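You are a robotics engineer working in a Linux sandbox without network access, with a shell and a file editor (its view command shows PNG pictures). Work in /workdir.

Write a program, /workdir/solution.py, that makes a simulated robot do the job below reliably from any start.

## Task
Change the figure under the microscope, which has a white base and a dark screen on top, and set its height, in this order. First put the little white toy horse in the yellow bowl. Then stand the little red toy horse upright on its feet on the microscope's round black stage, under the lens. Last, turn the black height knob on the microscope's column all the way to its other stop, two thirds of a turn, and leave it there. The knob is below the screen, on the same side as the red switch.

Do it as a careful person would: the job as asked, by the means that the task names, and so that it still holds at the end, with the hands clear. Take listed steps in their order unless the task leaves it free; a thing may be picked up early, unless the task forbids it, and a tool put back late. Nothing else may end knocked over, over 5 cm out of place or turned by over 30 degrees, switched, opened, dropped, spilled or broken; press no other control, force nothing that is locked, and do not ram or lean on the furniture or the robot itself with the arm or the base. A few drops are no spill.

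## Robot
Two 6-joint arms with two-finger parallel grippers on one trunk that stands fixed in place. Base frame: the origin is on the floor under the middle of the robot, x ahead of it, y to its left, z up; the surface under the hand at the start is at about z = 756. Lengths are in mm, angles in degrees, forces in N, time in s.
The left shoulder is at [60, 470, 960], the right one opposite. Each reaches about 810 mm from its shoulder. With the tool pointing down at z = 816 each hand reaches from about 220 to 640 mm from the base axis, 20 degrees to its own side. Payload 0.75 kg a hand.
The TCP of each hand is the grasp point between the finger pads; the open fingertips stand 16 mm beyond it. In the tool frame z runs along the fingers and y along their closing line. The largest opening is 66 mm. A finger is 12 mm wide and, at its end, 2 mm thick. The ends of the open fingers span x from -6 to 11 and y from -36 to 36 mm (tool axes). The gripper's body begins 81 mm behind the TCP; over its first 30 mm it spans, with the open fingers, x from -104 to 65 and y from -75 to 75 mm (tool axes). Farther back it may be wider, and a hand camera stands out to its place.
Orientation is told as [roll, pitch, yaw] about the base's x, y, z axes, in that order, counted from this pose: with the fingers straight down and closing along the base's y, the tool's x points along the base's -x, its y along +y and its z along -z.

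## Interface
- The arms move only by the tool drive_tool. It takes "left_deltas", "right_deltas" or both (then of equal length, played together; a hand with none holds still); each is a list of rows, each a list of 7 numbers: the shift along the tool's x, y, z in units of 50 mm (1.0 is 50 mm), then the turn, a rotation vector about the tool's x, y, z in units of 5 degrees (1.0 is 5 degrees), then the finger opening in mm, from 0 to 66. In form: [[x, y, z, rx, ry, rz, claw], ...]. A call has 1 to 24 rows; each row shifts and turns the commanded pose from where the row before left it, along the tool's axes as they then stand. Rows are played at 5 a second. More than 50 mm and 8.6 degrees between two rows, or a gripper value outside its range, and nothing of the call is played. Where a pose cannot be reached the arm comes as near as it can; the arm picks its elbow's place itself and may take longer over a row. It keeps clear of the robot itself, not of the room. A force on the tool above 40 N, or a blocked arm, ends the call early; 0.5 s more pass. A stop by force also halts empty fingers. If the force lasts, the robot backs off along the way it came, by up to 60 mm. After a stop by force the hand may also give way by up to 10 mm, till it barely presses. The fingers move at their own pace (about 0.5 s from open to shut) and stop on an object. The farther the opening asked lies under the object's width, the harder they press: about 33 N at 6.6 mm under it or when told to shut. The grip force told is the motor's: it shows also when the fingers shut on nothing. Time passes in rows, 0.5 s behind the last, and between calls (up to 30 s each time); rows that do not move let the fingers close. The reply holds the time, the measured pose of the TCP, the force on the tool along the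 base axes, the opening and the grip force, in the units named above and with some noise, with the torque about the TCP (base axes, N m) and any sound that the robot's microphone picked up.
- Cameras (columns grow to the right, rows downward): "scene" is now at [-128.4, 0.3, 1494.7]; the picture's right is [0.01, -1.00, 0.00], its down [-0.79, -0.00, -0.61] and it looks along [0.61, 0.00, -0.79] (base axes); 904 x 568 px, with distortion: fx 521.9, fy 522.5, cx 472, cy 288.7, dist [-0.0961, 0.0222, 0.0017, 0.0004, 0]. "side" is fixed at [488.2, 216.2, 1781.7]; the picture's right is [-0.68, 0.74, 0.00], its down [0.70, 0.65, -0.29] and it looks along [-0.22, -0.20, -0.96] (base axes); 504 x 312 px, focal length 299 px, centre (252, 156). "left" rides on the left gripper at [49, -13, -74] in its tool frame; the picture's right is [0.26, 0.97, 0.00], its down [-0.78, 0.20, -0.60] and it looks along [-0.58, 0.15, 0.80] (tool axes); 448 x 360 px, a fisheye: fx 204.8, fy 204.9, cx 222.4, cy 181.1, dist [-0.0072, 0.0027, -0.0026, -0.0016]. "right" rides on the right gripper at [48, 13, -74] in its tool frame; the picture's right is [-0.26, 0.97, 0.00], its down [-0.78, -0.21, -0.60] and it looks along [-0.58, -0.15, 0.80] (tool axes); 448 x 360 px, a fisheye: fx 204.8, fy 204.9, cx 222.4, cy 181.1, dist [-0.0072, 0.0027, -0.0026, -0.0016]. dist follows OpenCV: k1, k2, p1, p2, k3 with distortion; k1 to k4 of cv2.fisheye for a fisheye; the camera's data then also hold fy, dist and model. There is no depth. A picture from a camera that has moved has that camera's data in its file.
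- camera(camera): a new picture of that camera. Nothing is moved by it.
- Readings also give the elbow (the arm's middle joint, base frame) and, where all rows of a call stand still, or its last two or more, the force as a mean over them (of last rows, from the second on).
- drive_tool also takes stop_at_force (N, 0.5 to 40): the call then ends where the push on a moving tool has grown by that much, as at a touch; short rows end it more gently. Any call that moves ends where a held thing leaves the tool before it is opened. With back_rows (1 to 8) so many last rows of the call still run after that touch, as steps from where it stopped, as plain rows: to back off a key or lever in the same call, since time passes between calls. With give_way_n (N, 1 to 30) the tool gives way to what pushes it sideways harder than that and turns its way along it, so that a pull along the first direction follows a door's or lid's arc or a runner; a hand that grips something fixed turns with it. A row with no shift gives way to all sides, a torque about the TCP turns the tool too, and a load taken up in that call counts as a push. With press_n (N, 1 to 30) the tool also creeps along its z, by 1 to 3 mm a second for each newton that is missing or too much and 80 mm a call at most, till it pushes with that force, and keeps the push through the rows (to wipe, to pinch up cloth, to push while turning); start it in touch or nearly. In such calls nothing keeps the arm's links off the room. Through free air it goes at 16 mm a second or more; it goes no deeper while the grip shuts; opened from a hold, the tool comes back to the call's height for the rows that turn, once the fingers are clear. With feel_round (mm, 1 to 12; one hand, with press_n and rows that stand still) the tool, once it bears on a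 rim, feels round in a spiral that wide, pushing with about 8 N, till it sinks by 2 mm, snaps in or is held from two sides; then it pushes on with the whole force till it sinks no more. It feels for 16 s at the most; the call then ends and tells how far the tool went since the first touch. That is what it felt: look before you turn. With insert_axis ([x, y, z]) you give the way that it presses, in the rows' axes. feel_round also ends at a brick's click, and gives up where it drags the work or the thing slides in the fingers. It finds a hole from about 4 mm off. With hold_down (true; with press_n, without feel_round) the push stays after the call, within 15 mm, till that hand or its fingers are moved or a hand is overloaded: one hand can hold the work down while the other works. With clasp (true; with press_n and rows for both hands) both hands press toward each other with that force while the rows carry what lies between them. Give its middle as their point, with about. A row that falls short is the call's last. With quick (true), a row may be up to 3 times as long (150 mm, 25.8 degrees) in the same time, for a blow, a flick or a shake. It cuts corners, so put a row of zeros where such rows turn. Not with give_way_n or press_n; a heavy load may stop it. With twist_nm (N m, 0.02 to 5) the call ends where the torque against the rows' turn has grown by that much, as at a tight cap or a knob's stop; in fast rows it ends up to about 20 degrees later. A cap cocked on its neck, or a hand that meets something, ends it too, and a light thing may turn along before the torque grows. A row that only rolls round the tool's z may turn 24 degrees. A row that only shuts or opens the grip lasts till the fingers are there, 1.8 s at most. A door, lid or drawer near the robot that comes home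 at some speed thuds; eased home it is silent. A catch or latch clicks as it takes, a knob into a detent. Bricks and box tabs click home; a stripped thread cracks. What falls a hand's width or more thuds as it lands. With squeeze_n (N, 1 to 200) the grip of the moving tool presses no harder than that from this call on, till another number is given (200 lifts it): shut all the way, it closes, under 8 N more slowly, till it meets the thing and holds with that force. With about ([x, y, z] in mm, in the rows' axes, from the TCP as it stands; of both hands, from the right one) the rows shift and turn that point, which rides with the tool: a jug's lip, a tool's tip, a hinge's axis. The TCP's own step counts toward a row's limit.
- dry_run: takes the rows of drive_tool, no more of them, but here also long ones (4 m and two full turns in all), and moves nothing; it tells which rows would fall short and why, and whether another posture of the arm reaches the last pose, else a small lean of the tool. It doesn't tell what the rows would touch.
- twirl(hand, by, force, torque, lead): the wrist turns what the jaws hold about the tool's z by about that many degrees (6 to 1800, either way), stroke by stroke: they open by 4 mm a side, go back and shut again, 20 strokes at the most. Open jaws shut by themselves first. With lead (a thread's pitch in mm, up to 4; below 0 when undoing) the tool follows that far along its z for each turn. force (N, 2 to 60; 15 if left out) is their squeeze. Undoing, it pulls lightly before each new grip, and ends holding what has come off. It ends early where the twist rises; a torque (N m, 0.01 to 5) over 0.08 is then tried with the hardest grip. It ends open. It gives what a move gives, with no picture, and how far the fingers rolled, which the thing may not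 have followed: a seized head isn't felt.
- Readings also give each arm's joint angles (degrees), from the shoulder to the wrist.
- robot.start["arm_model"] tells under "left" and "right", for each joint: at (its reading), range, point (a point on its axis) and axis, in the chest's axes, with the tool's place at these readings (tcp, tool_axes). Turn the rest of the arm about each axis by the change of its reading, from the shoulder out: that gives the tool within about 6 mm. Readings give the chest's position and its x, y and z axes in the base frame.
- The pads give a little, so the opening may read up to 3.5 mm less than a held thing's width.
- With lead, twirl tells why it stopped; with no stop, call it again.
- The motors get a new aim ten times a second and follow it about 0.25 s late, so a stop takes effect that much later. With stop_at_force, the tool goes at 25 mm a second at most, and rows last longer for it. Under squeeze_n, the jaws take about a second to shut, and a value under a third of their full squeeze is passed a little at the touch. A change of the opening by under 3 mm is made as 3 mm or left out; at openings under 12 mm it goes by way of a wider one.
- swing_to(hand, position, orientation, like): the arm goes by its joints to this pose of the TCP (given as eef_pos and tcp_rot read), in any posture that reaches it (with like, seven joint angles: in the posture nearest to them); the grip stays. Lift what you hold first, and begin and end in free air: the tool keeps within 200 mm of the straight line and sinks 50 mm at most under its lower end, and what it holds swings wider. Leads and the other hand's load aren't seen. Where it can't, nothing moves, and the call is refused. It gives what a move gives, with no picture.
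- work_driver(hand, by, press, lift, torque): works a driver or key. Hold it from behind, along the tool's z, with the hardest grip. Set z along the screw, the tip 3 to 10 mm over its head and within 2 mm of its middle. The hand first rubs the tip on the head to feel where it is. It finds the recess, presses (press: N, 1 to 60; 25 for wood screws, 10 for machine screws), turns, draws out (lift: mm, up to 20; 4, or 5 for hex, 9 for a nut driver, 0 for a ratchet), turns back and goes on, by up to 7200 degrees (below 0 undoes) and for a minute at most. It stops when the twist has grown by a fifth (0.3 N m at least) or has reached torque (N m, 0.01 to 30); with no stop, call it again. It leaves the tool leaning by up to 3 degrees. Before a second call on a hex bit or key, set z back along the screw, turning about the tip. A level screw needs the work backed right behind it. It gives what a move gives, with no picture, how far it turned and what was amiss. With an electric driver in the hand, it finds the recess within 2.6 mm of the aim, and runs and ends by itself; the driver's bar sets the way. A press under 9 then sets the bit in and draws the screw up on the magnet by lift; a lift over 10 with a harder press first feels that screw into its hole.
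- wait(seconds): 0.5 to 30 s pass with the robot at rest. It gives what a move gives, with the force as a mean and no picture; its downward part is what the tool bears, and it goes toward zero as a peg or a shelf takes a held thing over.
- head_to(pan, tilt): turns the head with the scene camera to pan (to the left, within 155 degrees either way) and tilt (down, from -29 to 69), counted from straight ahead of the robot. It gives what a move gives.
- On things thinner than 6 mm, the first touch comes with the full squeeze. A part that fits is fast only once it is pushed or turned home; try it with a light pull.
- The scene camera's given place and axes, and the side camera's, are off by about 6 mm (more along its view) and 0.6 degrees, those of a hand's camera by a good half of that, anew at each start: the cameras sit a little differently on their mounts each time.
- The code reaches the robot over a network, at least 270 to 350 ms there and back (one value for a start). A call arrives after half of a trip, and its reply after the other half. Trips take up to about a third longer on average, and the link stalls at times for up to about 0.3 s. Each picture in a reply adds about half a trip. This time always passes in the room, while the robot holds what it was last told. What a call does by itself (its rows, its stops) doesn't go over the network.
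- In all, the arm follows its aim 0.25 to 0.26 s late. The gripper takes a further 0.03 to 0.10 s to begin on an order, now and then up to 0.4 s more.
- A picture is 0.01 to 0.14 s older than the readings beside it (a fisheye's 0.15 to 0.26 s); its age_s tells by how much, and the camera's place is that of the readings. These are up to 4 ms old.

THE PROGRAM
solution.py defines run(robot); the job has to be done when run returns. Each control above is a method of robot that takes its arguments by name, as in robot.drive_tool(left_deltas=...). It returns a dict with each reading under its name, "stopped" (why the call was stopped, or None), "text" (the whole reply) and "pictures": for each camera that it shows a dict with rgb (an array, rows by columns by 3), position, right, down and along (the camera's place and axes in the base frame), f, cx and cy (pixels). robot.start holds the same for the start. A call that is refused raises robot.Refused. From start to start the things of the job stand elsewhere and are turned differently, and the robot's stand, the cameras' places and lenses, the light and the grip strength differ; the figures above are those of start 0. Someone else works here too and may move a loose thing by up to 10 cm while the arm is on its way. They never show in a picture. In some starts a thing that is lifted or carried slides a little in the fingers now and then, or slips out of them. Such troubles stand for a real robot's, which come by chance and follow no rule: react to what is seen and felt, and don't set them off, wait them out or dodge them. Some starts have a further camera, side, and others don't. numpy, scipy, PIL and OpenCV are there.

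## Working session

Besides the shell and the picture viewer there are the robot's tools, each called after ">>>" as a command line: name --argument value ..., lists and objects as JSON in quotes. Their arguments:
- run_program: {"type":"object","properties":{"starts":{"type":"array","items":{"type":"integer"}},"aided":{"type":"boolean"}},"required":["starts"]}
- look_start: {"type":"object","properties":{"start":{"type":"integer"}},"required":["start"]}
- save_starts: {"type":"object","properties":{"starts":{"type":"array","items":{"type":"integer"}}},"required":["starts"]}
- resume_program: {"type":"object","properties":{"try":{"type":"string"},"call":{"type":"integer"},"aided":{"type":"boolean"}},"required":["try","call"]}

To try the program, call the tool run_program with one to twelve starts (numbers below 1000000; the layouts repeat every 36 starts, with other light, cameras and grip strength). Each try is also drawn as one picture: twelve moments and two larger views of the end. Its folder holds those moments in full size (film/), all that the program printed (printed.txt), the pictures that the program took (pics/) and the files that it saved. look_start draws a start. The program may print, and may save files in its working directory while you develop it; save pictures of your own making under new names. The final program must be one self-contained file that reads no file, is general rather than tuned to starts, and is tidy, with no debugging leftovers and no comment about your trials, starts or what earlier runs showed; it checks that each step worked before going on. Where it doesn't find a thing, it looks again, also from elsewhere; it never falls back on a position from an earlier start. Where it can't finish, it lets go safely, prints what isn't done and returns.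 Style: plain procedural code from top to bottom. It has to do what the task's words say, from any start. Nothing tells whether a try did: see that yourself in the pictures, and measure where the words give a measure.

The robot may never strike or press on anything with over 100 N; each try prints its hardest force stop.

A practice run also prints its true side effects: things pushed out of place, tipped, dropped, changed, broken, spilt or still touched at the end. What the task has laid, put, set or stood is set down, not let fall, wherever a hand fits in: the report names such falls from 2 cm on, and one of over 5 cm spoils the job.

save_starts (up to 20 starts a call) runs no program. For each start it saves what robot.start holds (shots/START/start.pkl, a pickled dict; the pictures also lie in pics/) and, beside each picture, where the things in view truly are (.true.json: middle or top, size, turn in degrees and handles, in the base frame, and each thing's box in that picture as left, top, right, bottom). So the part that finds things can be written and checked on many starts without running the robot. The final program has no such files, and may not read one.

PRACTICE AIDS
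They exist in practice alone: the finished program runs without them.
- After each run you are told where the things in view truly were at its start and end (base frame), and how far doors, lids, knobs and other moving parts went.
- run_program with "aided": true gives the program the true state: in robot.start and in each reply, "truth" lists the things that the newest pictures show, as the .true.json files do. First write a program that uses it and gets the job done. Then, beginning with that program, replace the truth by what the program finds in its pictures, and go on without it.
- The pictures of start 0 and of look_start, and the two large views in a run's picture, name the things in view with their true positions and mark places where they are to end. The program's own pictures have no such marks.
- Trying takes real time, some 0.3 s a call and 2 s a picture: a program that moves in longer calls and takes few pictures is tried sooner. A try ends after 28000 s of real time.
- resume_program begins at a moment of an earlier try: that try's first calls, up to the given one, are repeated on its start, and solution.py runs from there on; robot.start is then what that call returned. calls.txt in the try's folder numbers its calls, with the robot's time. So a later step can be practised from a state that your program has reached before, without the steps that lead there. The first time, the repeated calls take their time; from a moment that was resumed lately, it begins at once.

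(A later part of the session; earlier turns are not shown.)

View /workdir/pics/m.png

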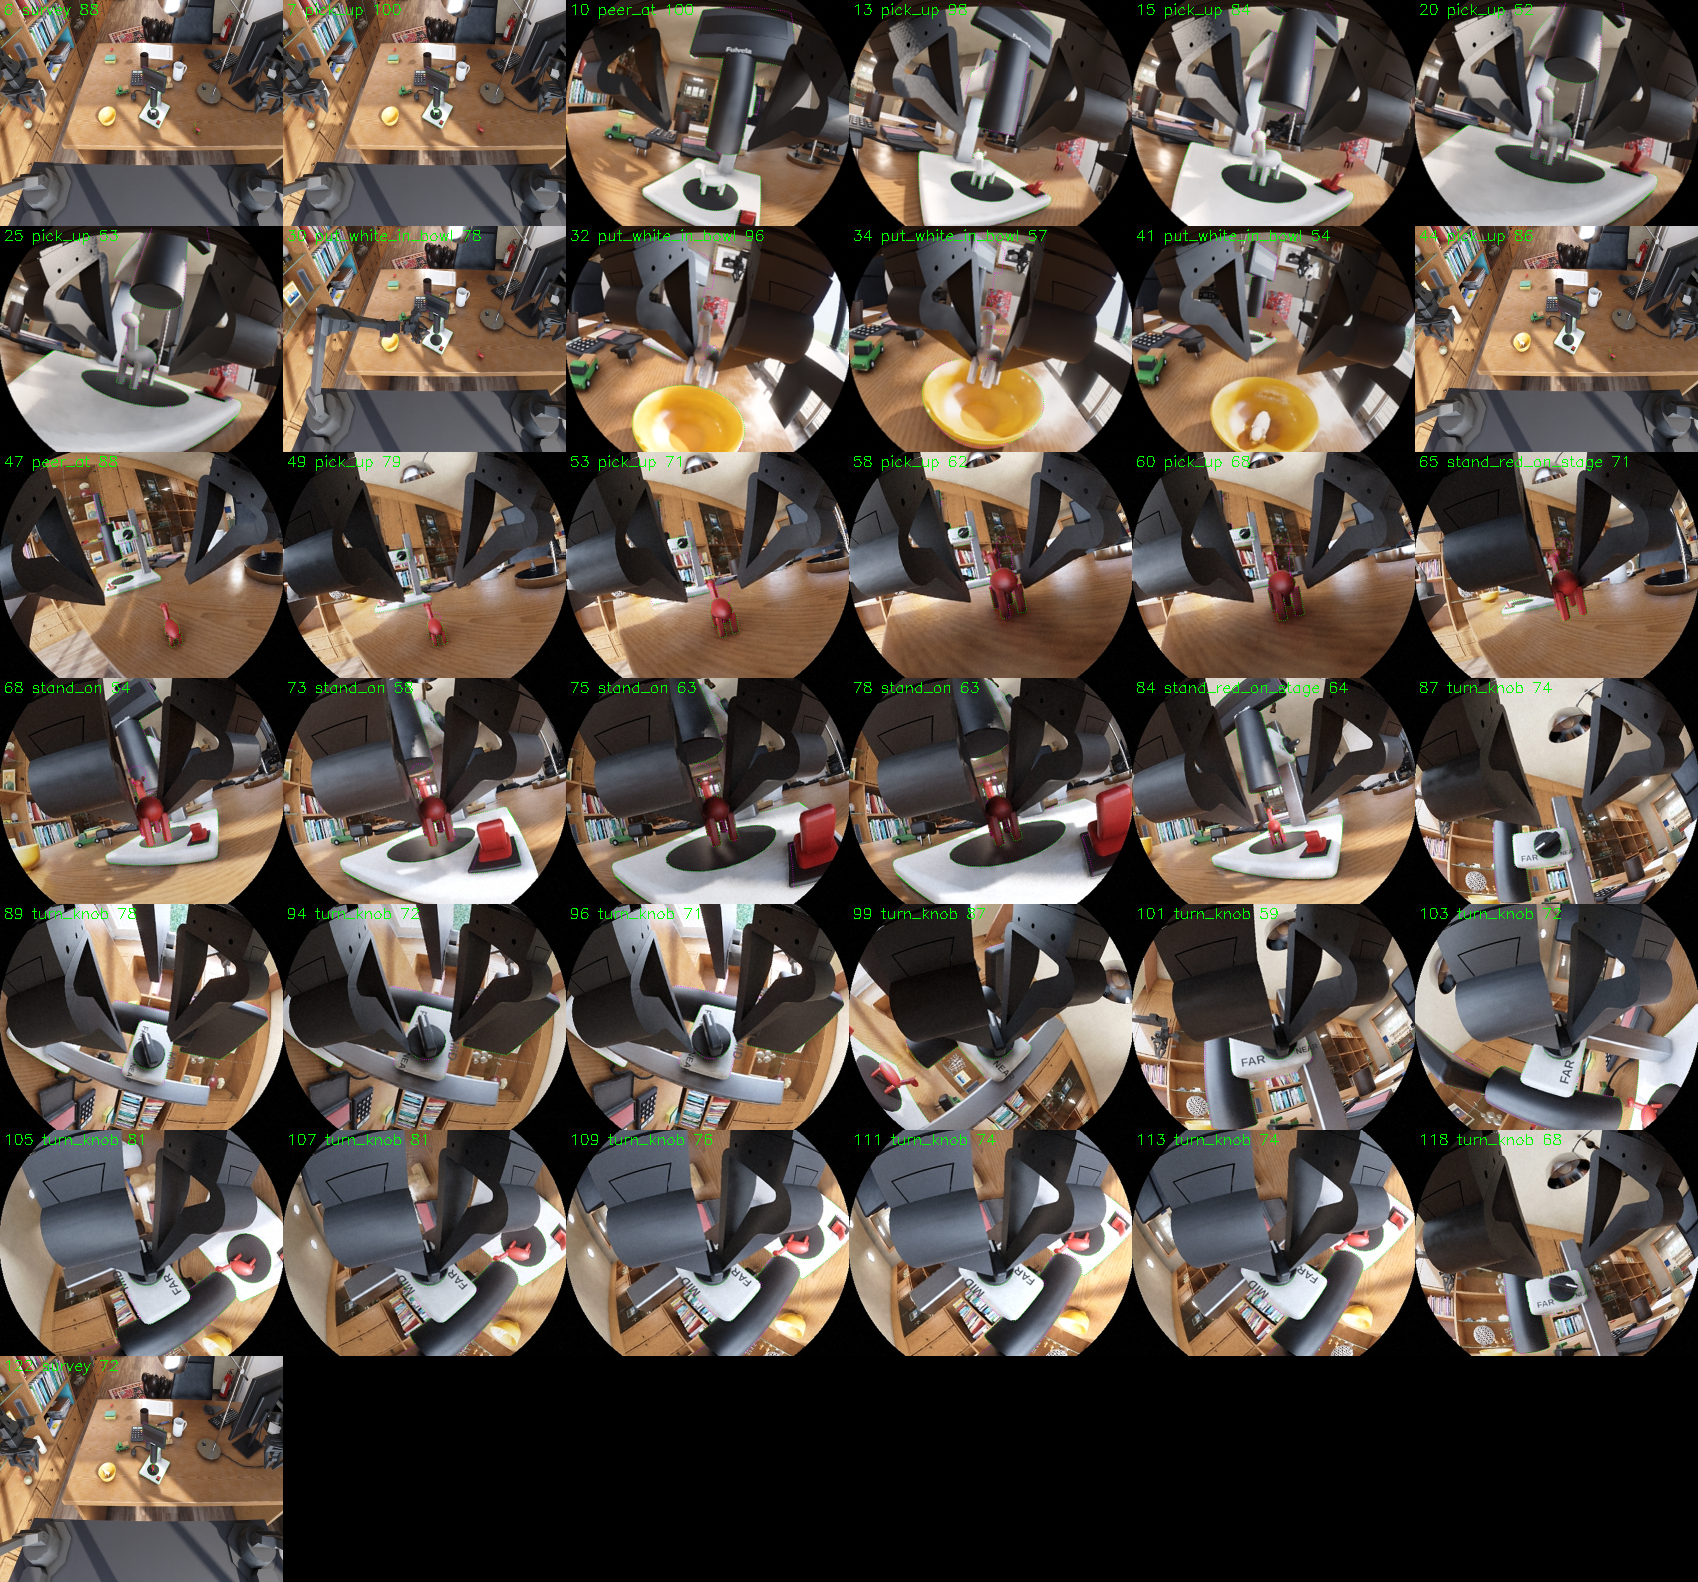

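```bash
cd /workdir; wc -l src/*.py; cat src/a_geometry.py src/b_vision.py
```

```text
  151 src/a_geometry.py
  238 src/b_vision.py
   68 src/c_kin.py
  120 src/d_find.py
  122 src/e_plan.py
  106 src/f_move.py
  242 src/g_task.py
 1047 total
"""Swap the toy horse under the microscope, then turn the height knob to its other stop.

Things are found by matching the outlines of simple solid models to the pictures. The head
camera finds them roughly. The hand cameras then tell where they are relative to the fingers,
which also corrects the arms' readings. Poses are 4 x 4 matrices, in mm and degrees.
"""
from itertools import product
from types import SimpleNamespace

import cv2
import numpy as np
from numpy.linalg import inv, norm
from scipy import ndimage
from scipy.spatial import ConvexHull
from scipy.spatial.transform import Rotation

X, Y, Z = 0, 1, 2
DESK = 756.0


# ---------------------------------------------------------------- geometry

def shift(x=0.0, y=0.0, z=0.0):
    pose = np.eye(4)
    pose[:3, 3] = x, y, z
    return pose


def spin(axis, angle):
    """A turn about a coordinate axis; an array of angles gives a stack of poses."""
    angle = np.radians(angle)
    i, j = (axis + 1) % 3, (axis + 2) % 3
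    pose = np.zeros(np.shape(angle) + (4, 4)) + np.eye(4)
    pose[..., i, i] = pose[..., j, j] = np.cos(angle)
    pose[..., j, i], pose[..., i, j] = np.sin(angle), -np.sin(angle)
    return pose


def nudge(step):
    """The pose for a step of six numbers: a shift and a rotation vector."""
    pose = shift(*step[:3])
    pose[:3, :3] = cv2.Rodrigues(np.radians(step[3:]))[0]
    return pose


def step_between(a, b):
    """The step that leads from pose a to pose b, in the axes of a."""
    change = inv(a) @ b
    return np.r_[change[:3, 3], Rotation.from_matrix(change[:3, :3]).as_rotvec(degrees=True)]


def apply(pose, points):
    return np.asarray(points, float) @ pose[:3, :3].T + pose[:3, 3]


def unit(vectors):
    return vectors / (norm(vectors, axis=-1, keepdims=True) + 1e-12)


def heading(vector):
    return np.degrees(np.arctan2(vector[Y], vector[X]))


def angle_between(a, b):
    return np.degrees(np.arctan2(norm(np.cross(a, b)), np.dot(a, b)))


def aim(azimuth, dip):
    """The tool pointing along a heading and below the level, with its closing line level."""
    return spin(Z, azimuth) @ spin(Y, 90 + dip)


# ---------------------------------------------------------------- models

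def ball(count):
    index = np.arange(count) + 0.5
    height, angle = 1 - 2 * index / count, index * np.pi * (3 - np.sqrt(5))
    radius = np.sqrt(1 - height ** 2)
    return np.c_[radius * np.cos(angle), radius * np.sin(angle), height]


def box(low, high, rounding=0.0):
    corners = np.array(list(product(*zip(np.add(low, rounding), np.subtract(high, rounding)))))
    return (corners[:, None] + rounding * ball(60)).reshape(-1, 3) if rounding else corners


def ring(centre, radius, axis=(0, 0, 1), count=40):
    first = unit(np.cross(axis, (1, 0, 0)))
    second = unit(np.cross(axis, first))
    angle = np.linspace(0, 2 * np.pi, count, endpoint=False)[:, None]
    return centre + radius * (np.cos(angle) * first + np.sin(angle) * second)


def rod(a, b, radius):
    return np.vstack([ring(end, radius, np.subtract(b, a)) for end in (a, b)])


def part(points, colour, weight=1.0):
    """A convex piece of a thing. The weight tells how far its outline can be trusted."""
    hull = ConvexHull(points)
    return SimpleNamespace(points=hull.points[hull.vertices], colour=colour, weight=weight,
                           planes=np.unique(hull.equations.round(4), axis=0))


def points_of(thing):
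    return np.vstack([piece.points for piece in thing])


def horse(colour):
    """A toy horse about the middle of its body, with x toward its head."""
    pieces = [ball(400) * (20, 8.4, 8.8),
              rod((15.2, 0, 3), (20.7, 0, 16.6), 3.5),
              ball(200) * (7.1, 4.2, 4.3) + (24.9, 0, 20.3)]
    pieces += [rod((x, y, -20.4), (x, y, -4), 2.8) for x in (-12.9, 12.9) for y in (-5.5, 5.5)]
    return [part(points, colour) for points in pieces]


def fingers(gap):
    """Blade, knuckle and slider of both fingers, in the tool frame."""
    blade = np.array([(10.5, 0.5, 16), (0.8, 0.1, 15.7), (10.5, 1.5, 16), (0.8, 1.1, 15.7),
                      (-25.3, 7.3, -57), (-25.3, 20, -57), (22.4, 24.8, -40.4),
                      (22.4, 6, -40.4), (22.4, 7, -60)])
    pieces = [(blade, 1.0), (rod((19.8, 6, -50.8), (19.8, 25.7, -50.8), 10), 0.2),
              (box((-17, 7, -80), (22, 29, -59)), 0.0)]
    return [part((points + (0, gap / 2, 0)) * (1, side, 1), "slate", weight)
            for side in (1, -1) for points, weight in pieces]


# The microscope's frame lies on the desk under the lens, with x toward the column.
STAGE_HEIGHT = 16.0
BASE = part(box((-60, -75, 0), (110, 75, 16.2), 6.3), "white")
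STAGE = part(rod((0, 0, 16), (0, 0, 16.3), 39.4), "black", 2.0)
PLATE = part(box((-49.6, -67.7, 16), (-21, -46.9, 16.5)), "black")
SWITCH = part(box((-47, -65, 16), (-25, -50, 33)), "red", 0.0)
LENS = part(rod((0, 0, 85), (0, 0, 199), 21.4), "black")
CARRIAGE = part(box((12, -24, 130), (81, 24, 174), 3.0), "white")
KNOB = part(rod((54.5, -25.5, 152), (54.5, -32.5, 152), 15.4), "black", 2.0)
KNOB_BAR = part(rod((54.5, -36, 152), (54.5, -48.5, 152), 12), "black", 0.0)
COLUMN = part(box((72.4, -13.6, 16), (96.7, 13.6, 228)), "steel", 0.0)
SCREEN = part(box((-14, -69.4, 200), (2.5, 69.4, 289), 3.0), "black", 0.7)
MICROSCOPE = [BASE, STAGE, PLATE, SWITCH, LENS, CARRIAGE, KNOB, KNOB_BAR, COLUMN, SCREEN]

BOWL_FLOOR = 8.0
BOWL = [part(np.vstack([ring((0, 0, z), radius) for z, radius in
                        ((0, 23), (10, 33), (25, 48), (40, 53), (51, 54.5))]), "yellow")]
WHITE_HORSE, RED_HORSE = horse("white"), horse("red")

# A horse rests on its feet, on either side, on its nose or on its tail.
HORSE_RESTS = [np.eye(4), spin(X, 90), spin(X, -90), spin(Y, 67), spin(Y, -77)]


# ---------------------------------------------------------------- pictures

def pixels(view, points):
    """Where points, given in the camera's frame, fall in the picture."""
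    lens = view.picture
    k = lens.get("dist", np.zeros(5))
    x, y, z = np.moveaxis(points, -1, 0)
    if lens.get("model") == "fisheye":
        radius = np.hypot(x, y) + 1e-9
        angle = np.arctan2(radius, z)
        scale = angle * np.polyval([k[3], k[2], k[1], k[0], 1], angle ** 2) / radius
        u, v = x * scale, y * scale
    else:
        x, y = x / z, y / z
        square = x * x + y * y
        scale = np.polyval([k[4], k[1], k[0], 1], square)
        u = x * scale + 2 * k[2] * x * y + k[3] * (square + 2 * x * x)
        v = y * scale + 2 * k[3] * x * y + k[2] * (square + 2 * y * y)
    return np.stack([lens["f"] * u + lens["cx"], lens.get("fy", lens["f"]) * v + lens["cy"]], -1)


def sample(image, at):
    return ndimage.map_coordinates(image, [at[..., 1], at[..., 0]], order=1, mode="nearest")


def shades(rgb):
    """For each colour, an image in which things of that colour stand out brightly."""
    red, green, blue = cv2.split(cv2.GaussianBlur(rgb.astype(np.float32) / 255, (0, 0), 0.8))
    light = np.sqrt(0.15 * red + 0.3 * green + 0.55 * blue)
    hue = (np.minimum(red, green) - blue) / (abs(np.maximum(red, green) - blue) + 0.06)
    return {"white": light, "black": -light, "slate": 0.3 * blue - 1.8 * red,
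            "red": np.clip((red - 1.6 * green + 0.6 * blue) / (red + 0.1), 0.15, 0.6),
            "yellow": np.maximum(hue * np.sqrt(green), 0.25)}


def outline(view, points, spacing=3.0):
    """Points every few pixels along the outline of a convex piece, in the camera's frame."""
    rays = unit(points)
    middle = unit(rays.mean(0))
    for _ in range(20):
        farthest = rays[np.argmin(rays @ middle)]
        if farthest @ middle > 0.2:
            break
        middle = unit(middle + 0.15 * farthest)
    across = unit(np.cross(middle, (0.3, 0.9, 0.1)))
    flat = rays @ np.c_[across, np.cross(middle, across)] / np.maximum(rays @ middle, 0.02)[:, None]
    corners = cv2.convexHull(np.float32(1000 * flat), returnPoints=False)[:, 0]
    corners = np.r_[corners, corners[0]]
    run = np.r_[0, np.cumsum(norm(np.diff(rays[corners], axis=0), axis=1))] * view.picture["f"]
    stops = np.linspace(0, run[-1], max(12, int(run[-1] / spacing)), endpoint=False)
    return np.stack([np.interp(stops, run, column) for column in points[corners].T], 1)


def covered(view, thing, pose, margin):
    """The pixels that a thing covers, grown by a margin; its pose is in the camera's frame."""
    mask = np.zeros(view.picture["rgb"].shape[:2], np.uint8)
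    for piece in thing:
        border = pixels(view, outline(view, apply(pose, piece.points)))
        cv2.fillPoly(mask, [np.int32(np.clip(border, -5000, 5000).round())], 1)
    return cv2.dilate(mask, np.ones((2 * margin + 1, 2 * margin + 1), np.uint8)) > 0


def make_view(picture, arm=None):
    """A picture with its shades and the mask of the pixels that show the room."""
    pose = shift(*picture["position"])
    axes = np.transpose([picture["right"], picture["down"], picture["along"]])
    pose[:3, :3] = Rotation.from_matrix(axes).as_matrix()
    view = SimpleNamespace(picture=picture, pose=pose, arm=arm, shades=shades(picture["rgb"]))
    view.free = np.zeros(picture["rgb"].shape[:2], np.float32)
    view.free[3:-3, 3:-3] = 1
    if picture.get("model") == "fisheye":
        row, column = np.indices(view.free.shape)
        view.free[np.hypot(column - picture["cx"], row - picture["cy"]) > 1.05 * picture["f"]] = 0
    if arm:
        view.joints = nearest_posture(arm, pose @ inv(arm.mount), arm.joints)
        view.free[covered(view, fingers(arm.gap), inv(arm.eye), 4)] = 0
    return view


def camera_pose(view, error=0.0):
    """Where the camera truly is; a hand camera's place depends on the arm's joint errors."""
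    if not view.arm:
        return view.pose
    return forward(view.arm, view.joints + view.arm.bias + error) @ view.arm.eye


# ---------------------------------------------------------------- matching models to pictures

def entry(piece, pose, points):
    """How far along the lines of sight to the points a piece begins: 1 is at the point."""
    local = inv(pose)
    normals, offsets = piece.planes[:, :3], piece.planes[:, 3]
    slope = points @ local[:3, :3].T @ normals.T + 1e-12
    crossing = -(normals @ local[:3, 3] + offsets) / slope
    near = np.where(slope < 0, crossing, 0).max(1)
    far = np.where(slope > 0, crossing, np.inf).min(1)
    return np.where(near < far, near, np.inf)


def visible_edges(view, things, poses):
    """The outline points that are neither hidden nor seen against their own colour."""
    placed = [(owner, piece) for owner, thing in enumerate(things) for piece in thing]
    rows = []
    for owner, piece in placed:
        if not piece.weight:
            continue
        points = outline(view, apply(poses[owner], piece.points))
        at = pixels(view, points)
        normals = unit(np.roll(at, -1, 0) - np.roll(at, 1, 0))[:, ::-1] * (1, -1)
        nearest, alike = np.full(len(at), np.inf), np.zeros(len(at), bool)
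        for other_owner, other in placed:
            if other is not piece:
                depth = entry(other, poses[other_owner], points)
                alike[depth < nearest] = other.colour == piece.colour
                nearest = np.minimum(nearest, depth)
        shown = (unit(points)[:, Z] > 0.3) & (nearest > 0.985) & ~alike
        labels = np.tile([owner, list(view.shades).index(piece.colour), piece.weight], (len(at), 1))
        rows.append(np.c_[apply(inv(poses[owner]), points), normals, labels][shown])
    rows = np.vstack(rows)
    return SimpleNamespace(points=rows[:, :3], normal=rows[:, 3:5], owner=rows[:, 5].astype(int),
                           shade=rows[:, 6].astype(int), weight=rows[:, 7])


def edge_model(view, things, place, guess):
    """The visible edges for a guess, with their pixels and how these move with the guess."""
    edges = visible_edges(view, things, place(guess))
    trials = []
    for change in np.vstack([0 * guess, np.eye(len(guess))]):
        poses = np.array(place(guess + 1e-3 * change))[edges.owner]
        seen = np.einsum("nij,nj->ni", poses[:, :3, :3], edges.points) + poses[:, :3, 3]
        trials.append(pixels(view, seen))
    edges.at, edges.scale = trials[0], view.picture["f"] / norm(seen, axis=1)
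    edges.slope = (np.stack(trials[1:], -1) - trials[0][..., None]) / 1e-3
    return edges


def find_edges(view, edges, radius):
    """For each model edge, the distance along its normal to the picture's edge, and its contrast."""
    steps = np.arange(-radius - 1.5, radius + 1.6, 0.5)
    line = edges.at[:, None] + steps[:, None] * edges.normal[:, None]
    profile = np.zeros(line.shape[:2])
    for index, image in enumerate(view.shades.values()):
        profile[edges.shade == index] = sample(image, line[edges.shade == index])
    drop = (profile[:, :-4] - profile[:, 4:]) * (sample(view.free, line[:, 2:-2]) > 0.9)
    before, here, after = drop[:, :-2], drop[:, 1:-1], drop[:, 2:]
    peaks = np.where((here >= before) & (here >= after) & (before * after > 0), here, 0)
    exact = steps[3:-3] + 0.25 * (after - before) / np.maximum(2 * here - before - after, 1e-6)
    best = np.arange(len(line)), (peaks * np.exp(-(steps[3:-3] / radius) ** 2)).argmax(1)
    return np.clip(exact[best], -radius, radius), peaks[best]


def rough_fit(view, edges, guess, scatter):
    """Breed random guesses toward the one whose outlines lie on the most edges."""
    random = np.random.default_rng(0)
    smooth = np.array([cv2.GaussianBlur(image, (0, 0), 1.5) for image in view.shades.values()])
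    down, right = np.gradient(smooth, axis=(1, 2)) * view.free
    trials = guess + scatter * random.normal(size=(6000, len(guess)))
    for scatter in scatter * np.array([0.4, 0.2, 0.1, 0.05]):
        at = edges.at + np.tensordot(trials - guess, edges.slope, (1, 2))
        column, row = np.moveaxis(np.clip(at + 0.5, 0, np.flip(view.free.shape) - 1).astype(int), -1, 0)
        drop = -(right[edges.shade, row, column] * edges.normal[:, 0]
                 + down[edges.shade, row, column] * edges.normal[:, 1])
        score = np.clip(drop / 0.04, -0.3, 1) @ edges.weight - 0.5 * (trials ** 2).sum(1)
        best = trials[np.argsort(-score)[:50]]
        trials = np.vstack([best, best.repeat(40, 0) + scatter * random.normal(size=(2000, len(guess)))])
    return best[0]


def fit(view, things, place, spread):
    """Find the errors for which the things' outlines match the picture.

    place(errors) gives the things' poses in the camera's frame, and spread the errors' likely
    sizes. Returns the errors and, for each thing, the share of its outline that was found.
    """
    def scaled(guess):
        return place(guess * spread)

    guess = np.zeros(len(spread))
    for scatter in (1.2, 0.3):
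        guess = rough_fit(view, edge_model(view, things, scaled, guess), guess, scatter)
    for radius in (8, 6, 4, 3, 2.5, 2.5):
        edges = edge_model(view, things, scaled, guess)
        distance, contrast = find_edges(view, edges, radius)
        slope = np.einsum("ni,nik->nk", edges.normal, edges.slope)
        trust = edges.weight * np.clip(contrast / 0.1, 0, 1) ** 2
        change = 0 * guess
        for _ in range(5):
            weighted = slope.T * trust / (1 + ((distance - slope @ change) * 3 / radius) ** 2) ** 2
            change = np.linalg.solve(weighted @ slope + 2 * np.eye(len(guess)),
                                     weighted @ distance - 2 * guess)
        guess = guess + change
    found = (abs(distance) < np.maximum(1.2, 0.7 * edges.scale)) & (contrast > 0.035)
    shown = np.bincount(edges.owner, sample(view.free, edges.at) > 0.9, len(things))
    total = np.bincount(edges.owner, minlength=len(things))
    return guess * spread, np.bincount(edges.owner, found, len(things)) / np.maximum(shown, total / 3 + 5)


def moved(pose, step):
    """A pose shifted along, and turned in place about, the base's axes."""
    return shift(*pose[:3, 3]) @ nudge(step) @ shift(*-pose[:3, 3]) @ pose


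def resting(thing, turn, height):
    """The pose in which a thing, turned like this, lies on a level surface."""
    return shift(z=height - apply(turn, points_of(thing))[:, Z].min()) @ turn


def scan(view, thing, turns, centre, reach, ignore=False):
    """Slide a thing's silhouette over the level surface round a centre.

    Returns the best pose for each of the turns, the best of all first.
    """
    camera = camera_pose(view)
    eye = camera[:3, 3]
    cell = np.clip(norm(eye - centre) / view.picture["f"], 1, 2) * (1 + (reach > 100))
    poses = [shift(*centre[:2]) @ resting(thing, turn, centre[Z]) for turn in turns]

    def shadow(points):
        return (eye + (points - eye) * (centre[Z] - eye[Z]) / (points[:, 2:] - eye[Z]) - centre)[:, :2] / cell

    half = int(min(150, 5 + max(abs(shadow(apply(pose, points_of(thing)))).max() for pose in poses)))
    line = cell * np.arange(-half - int(reach / cell), half + int(reach / cell) + 1)
    at = pixels(view, apply(inv(camera), centre + np.stack(np.meshgrid(line, line, 0), -1)[:, :, 0]))
    valid = sample(view.free * np.logical_not(ignore), at)
    top = sample(view.shades[thing[0].colour], at) * valid
    blur = 0.12 * np.ptp(points_of(thing), axis=0).max() / cell
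    top -= valid * cv2.GaussianBlur(top, (0, 0), blur) / (cv2.GaussianBlur(valid, (0, 0), blur) + 1e-3)
    found = []
    for pose in poses:
        template = np.zeros((2 * half + 1, 2 * half + 1), np.uint8)
        for piece in thing:
            corners = cv2.convexHull(np.int32(16 * (shadow(apply(pose, piece.points)) + half)))
            cv2.fillConvexPoly(template, corners, int(piece.colour == thing[0].colour), shift=4)
        _, score, _, spot = cv2.minMaxLoc(cv2.matchTemplate(top, np.float32(template), cv2.TM_CCORR))
        found.append((score / np.sqrt(template.sum() + 1), shift(*line[np.add(spot, half)]) @ pose))
    return [pose for _, pose in sorted(found, key=lambda item: -item[0])]
```

```bash
cd /workdir; cat src/c_kin.py src/d_find.py
```

```text
# ---------------------------------------------------------------- the arms' geometry

UPPER_ARM, FOREARM, HAND = np.array([59.55, 0, 300]), 300.0, 199.7
JOINT_RANGE = np.array([(-175, -104, 2, -175, -105, -175), (175, 70, 178, 175, 126, 175)])


def elbow_pose(arm, joints):
    return (shift(*arm.shoulder) @ spin(Z, arm.side * joints[..., 0]) @ spin(Y, joints[..., 1])
            @ shift(*UPPER_ARM) @ spin(Y, joints[..., 2]))


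def forward(arm, joints):
    """The tool's pose for six joint angles, or a stack of poses for rows of them."""
    return (elbow_pose(arm, joints) @ shift(z=FOREARM) @ spin(Z, arm.side * joints[..., 3])
            @ spin(Y, joints[..., 4]) @ spin(Z, arm.side * joints[..., 5]) @ shift(z=HAND))


def postures(arm, pose):
    """The joint angles that put the tool at a pose, with the wrist bent one way or the other."""
    wrist = apply(pose, (0, 0, -HAND)) - arm.shoulder
    span, upper = norm(wrist), norm(UPPER_ARM)
    if not 100 < span < upper + FOREARM - 1:
        return []
    lean = angle_between(wrist, (0, 0, 1))
    lift = lean - np.degrees(np.arccos((upper ** 2 + span ** 2 - FOREARM ** 2) / (2 * upper * span)))
    fore = lean + np.degrees(np.arccos((FOREARM ** 2 + span ** 2 - upper ** 2) / (2 * FOREARM * span)))
    lift -= angle_between(UPPER_ARM, (0, 0, 1))
    rest = spin(Y, -fore) @ spin(Z, -heading(wrist)) @ pose
    return [np.array([arm.side * heading(wrist), lift, fore - lift,
                      arm.side * heading(bend * rest[:2, 2]),
                      bend * angle_between(rest[:3, 2], (0, 0, 1)),
                      arm.side * heading(bend * rest[2, :2] * (-1, 1))]) for bend in (1, -1)]


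def nearest_posture(arm, pose, joints):
    options = postures(arm, pose)
    if not options:
        raise RuntimeError("a place is out of the arm's reach")
    return min(options, key=lambda option: abs(option - joints).sum())


def tool_reading(reply, name):
    roll, pitch, yaw = reply[name + "_tcp_rot"]
    return shift(*reply[name + "_eef_pos"]) @ spin(Z, yaw) @ spin(Y, pitch) @ spin(X, roll) @ spin(Y, 180)


def read_arm(arm, reply):
    angles = np.delete(reply[arm.name + "_joint angles"], 2)
    solved = nearest_posture(arm, tool_reading(reply, arm.name), angles)
    arm.joints = solved if abs(solved - angles).max() < 1 else angles
    arm.gap = reply[arm.name + "_finger_gap"]


def make_arm(start, name):
    """An arm's state, with its camera's true place found from the fingers in its picture."""
    side = 1 if name == "right" else -1
    tool, view = tool_reading(start, name), make_view(start["pictures"][name])
    arm = SimpleNamespace(name=name, side=side, shoulder=np.array([60, -470 * side, 960]),
                          command=tool, opening=66.0, mount=inv(tool) @ view.pose, bias=np.zeros(6))
    read_arm(arm, start)
    usual = shift(*(50.7, 12.7 * side, -75) - arm.mount[:3, 3]) @ arm.mount
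    view.free[300:] = 0
    error, arm.support = fit(view, [fingers(arm.gap)], lambda step: [inv(usual @ nudge(step))],
                   np.array([3, 3, 3, 0.3, 0.3, 0.3]))
    arm.eye = usual @ nudge(error)
    return arm


# ---------------------------------------------------------------- finding things

JOINT_DOUBT = np.array([1.5, 1.5, 2.0, 3.5, 3.5, 3.0])
SEEN = 0.5
WORK_AREA, WORK_REACH = np.array([450, 0, DESK]), 520
MAP_CORNER, MAP_CELL, MAP_SHAPE = np.array([200, -700, DESK]), 10.0, (70, 140, 30)


def look(job, camera):
    picture = job.robot.camera(camera=camera)["pictures"][camera]
    return make_view(picture, job.arms.get(camera))


def take_bearings(job, arm):
    """Look with a hand camera; where it sees the microscope, correct the arm's joint errors by it."""
    view = look(job, arm.name)
    for doubt in (arm.doubt, 1.2):
        error, support = fit(view, [MICROSCOPE], lambda e: [inv(camera_pose(view, e)) @ job.scope],
                             doubt * JOINT_DOUBT)
        view.anchored = support[0] > SEEN
        if view.anchored:
            arm.bias, arm.doubt = arm.bias + error, 0.25
            break
    return view


def align(job, view, thing, pose, spread):
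    """Refine a thing's pose, and with it the joint errors of the arm that took the picture."""
    def place(error):
        camera = inv(camera_pose(view, error[6:12]))
        return [camera @ moved(pose, error[:6]), camera @ shift(*error[12:]) @ job.scope]

    joint_spread = JOINT_DOUBT * (view.arm.doubt if view.arm else 0)
    scope_spread = [0.03 * norm(pose[:3, 3] - job.scope[:3, 3])] * 3
    error, support = fit(view, [thing, MICROSCOPE], place, np.r_[spread, joint_spread, scope_spread])
    return SimpleNamespace(support=support[0], pose=moved(pose, error[:6]), error=error[6:12])


def surface_under(job, point):
    """The point of the desk, or of the microscope's base, below a point."""
    local = apply(inv(job.scope), point)[:2]
    on_base = np.all((local > BASE.points.min(0)[:2]) & (local < BASE.points.max(0)[:2]))
    return np.array([point[X], point[Y], DESK + STAGE_HEIGHT * on_base])


def turns_of(rests, step):
    return [spin(Z, yaw) @ rest for rest in rests for yaw in range(0, 360, step)]


def upright(pose):
    return pose[Z, Z] > 0.95


def horse_spread(pose):
    return (4, 4, 0, 0, 0, 8) if upright(pose) else (4, 4, 0.3, 5, 5, 8)


def find_microscope(view):
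    camera = camera_pose(view)
    for guess in scan(view, [BASE, STAGE, PLATE], turns_of([np.eye(4)], 10), WORK_AREA, 250)[:4]:
        error, support = fit(view, [MICROSCOPE], lambda step: [inv(camera) @ moved(guess, step)],
                             np.array([8, 8, 8, 0.6, 0.6, 5]))
        if support[0] > SEEN:
            pose = moved(guess, error)
            sight = pose[:3, 3] - camera[:3, 3]
            on_desk = pose[:3, 3] + sight * (DESK - pose[Z, 3]) / sight[Z]
            return shift(*on_desk) @ spin(Z, heading(pose[:, X]))
    return None


def find_bowl(job, view, centre=WORK_AREA, reach=WORK_REACH):
    for reach in (reach, 30):
        pose = scan(view, BOWL, [np.eye(4)], centre, reach)[0]
        centre = pose[:3, 3]
    return align(job, view, BOWL, pose, (6, 6, 0, 0, 0, 0))


def find_horse(job, view, figure, centre, reach):
    """The best match for a horse, standing or fallen, within reach of a centre."""
    scope = inv(camera_pose(view)) @ job.scope
    if figure is RED_HORSE:
        ignore = covered(view, [SWITCH], scope, 2)
    else:
        ignore = covered(view, [BASE, CARRIAGE, COLUMN, SCREEN], scope, 2)
        ignore &= ~ndimage.binary_erosion(covered(view, [STAGE], scope, 0), iterations=2)
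    for step, reach in ((60, reach), (15, 25)):
        poses = scan(view, figure, turns_of(HORSE_RESTS, step), surface_under(job, centre), reach, ignore)
        centre = poses[0][:3, 3]
    matches = [align(job, view, figure, pose, horse_spread(pose)) for pose in poses[:5]]
    return max(matches, key=lambda match: match.support + 0.05 * upright(match.pose))


def map_clutter(job, view):
    """Distances to whatever else may stand on the desk, beside or behind the microscope."""
    red, _, blue = cv2.split(cv2.GaussianBlur(view.picture["rgb"].astype(np.float32), (0, 0), 1.5))
    cells = MAP_CORNER + MAP_CELL * np.moveaxis(np.indices(MAP_SHAPE), 0, -1)
    at = pixels(view, apply(inv(view.pose), cells))
    warmth = sample((red - blue) / (np.minimum(red, 140) + 30), at)
    strange = (warmth < 0.55 * np.median(warmth[:40, 30:-30, 0])) & (cells[..., X] > job.scope[X, 3])
    known = (covered(view, MICROSCOPE, inv(view.pose) @ job.scope, 6)
             | covered(view, BOWL, inv(view.pose) @ job.bowl, 6))
    standing = np.cumprod(strange & (sample(np.float32(known), at) == 0), axis=Z)
    return (ndimage.distance_transform_edt(standing == 0) - 0.5) * MAP_CELL


KNOB_HUB = shift(54.5, -48.5, 152) @ aim(90, 0)


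def knob_angle(job, view):
    """Where the knob's white stripe points, clockwise from straight up."""
    angles = np.arange(-180, 180)
    strips = np.array(list(product(-np.arange(5.0, 14), np.arange(-4.5, 4.6, 0.5), [0], [1])))
    points = (inv(camera_pose(view)) @ job.scope @ KNOB_HUB @ spin(Z, angles) @ strips.T)[:, :3]
    light = sample(view.shades["white"], pixels(view, points.swapaxes(1, 2))).reshape(len(angles), 9, -1)
    ridge = (light[..., 5:-5] - np.maximum(light[..., :-10], light[..., 10:])).mean(1).max(1)
    if ridge.max() < 0.04:
        raise RuntimeError("the knob's pointer is not to be seen")
    return angles[ndimage.gaussian_filter1d(ridge, 3, mode="wrap").argmax()]
```

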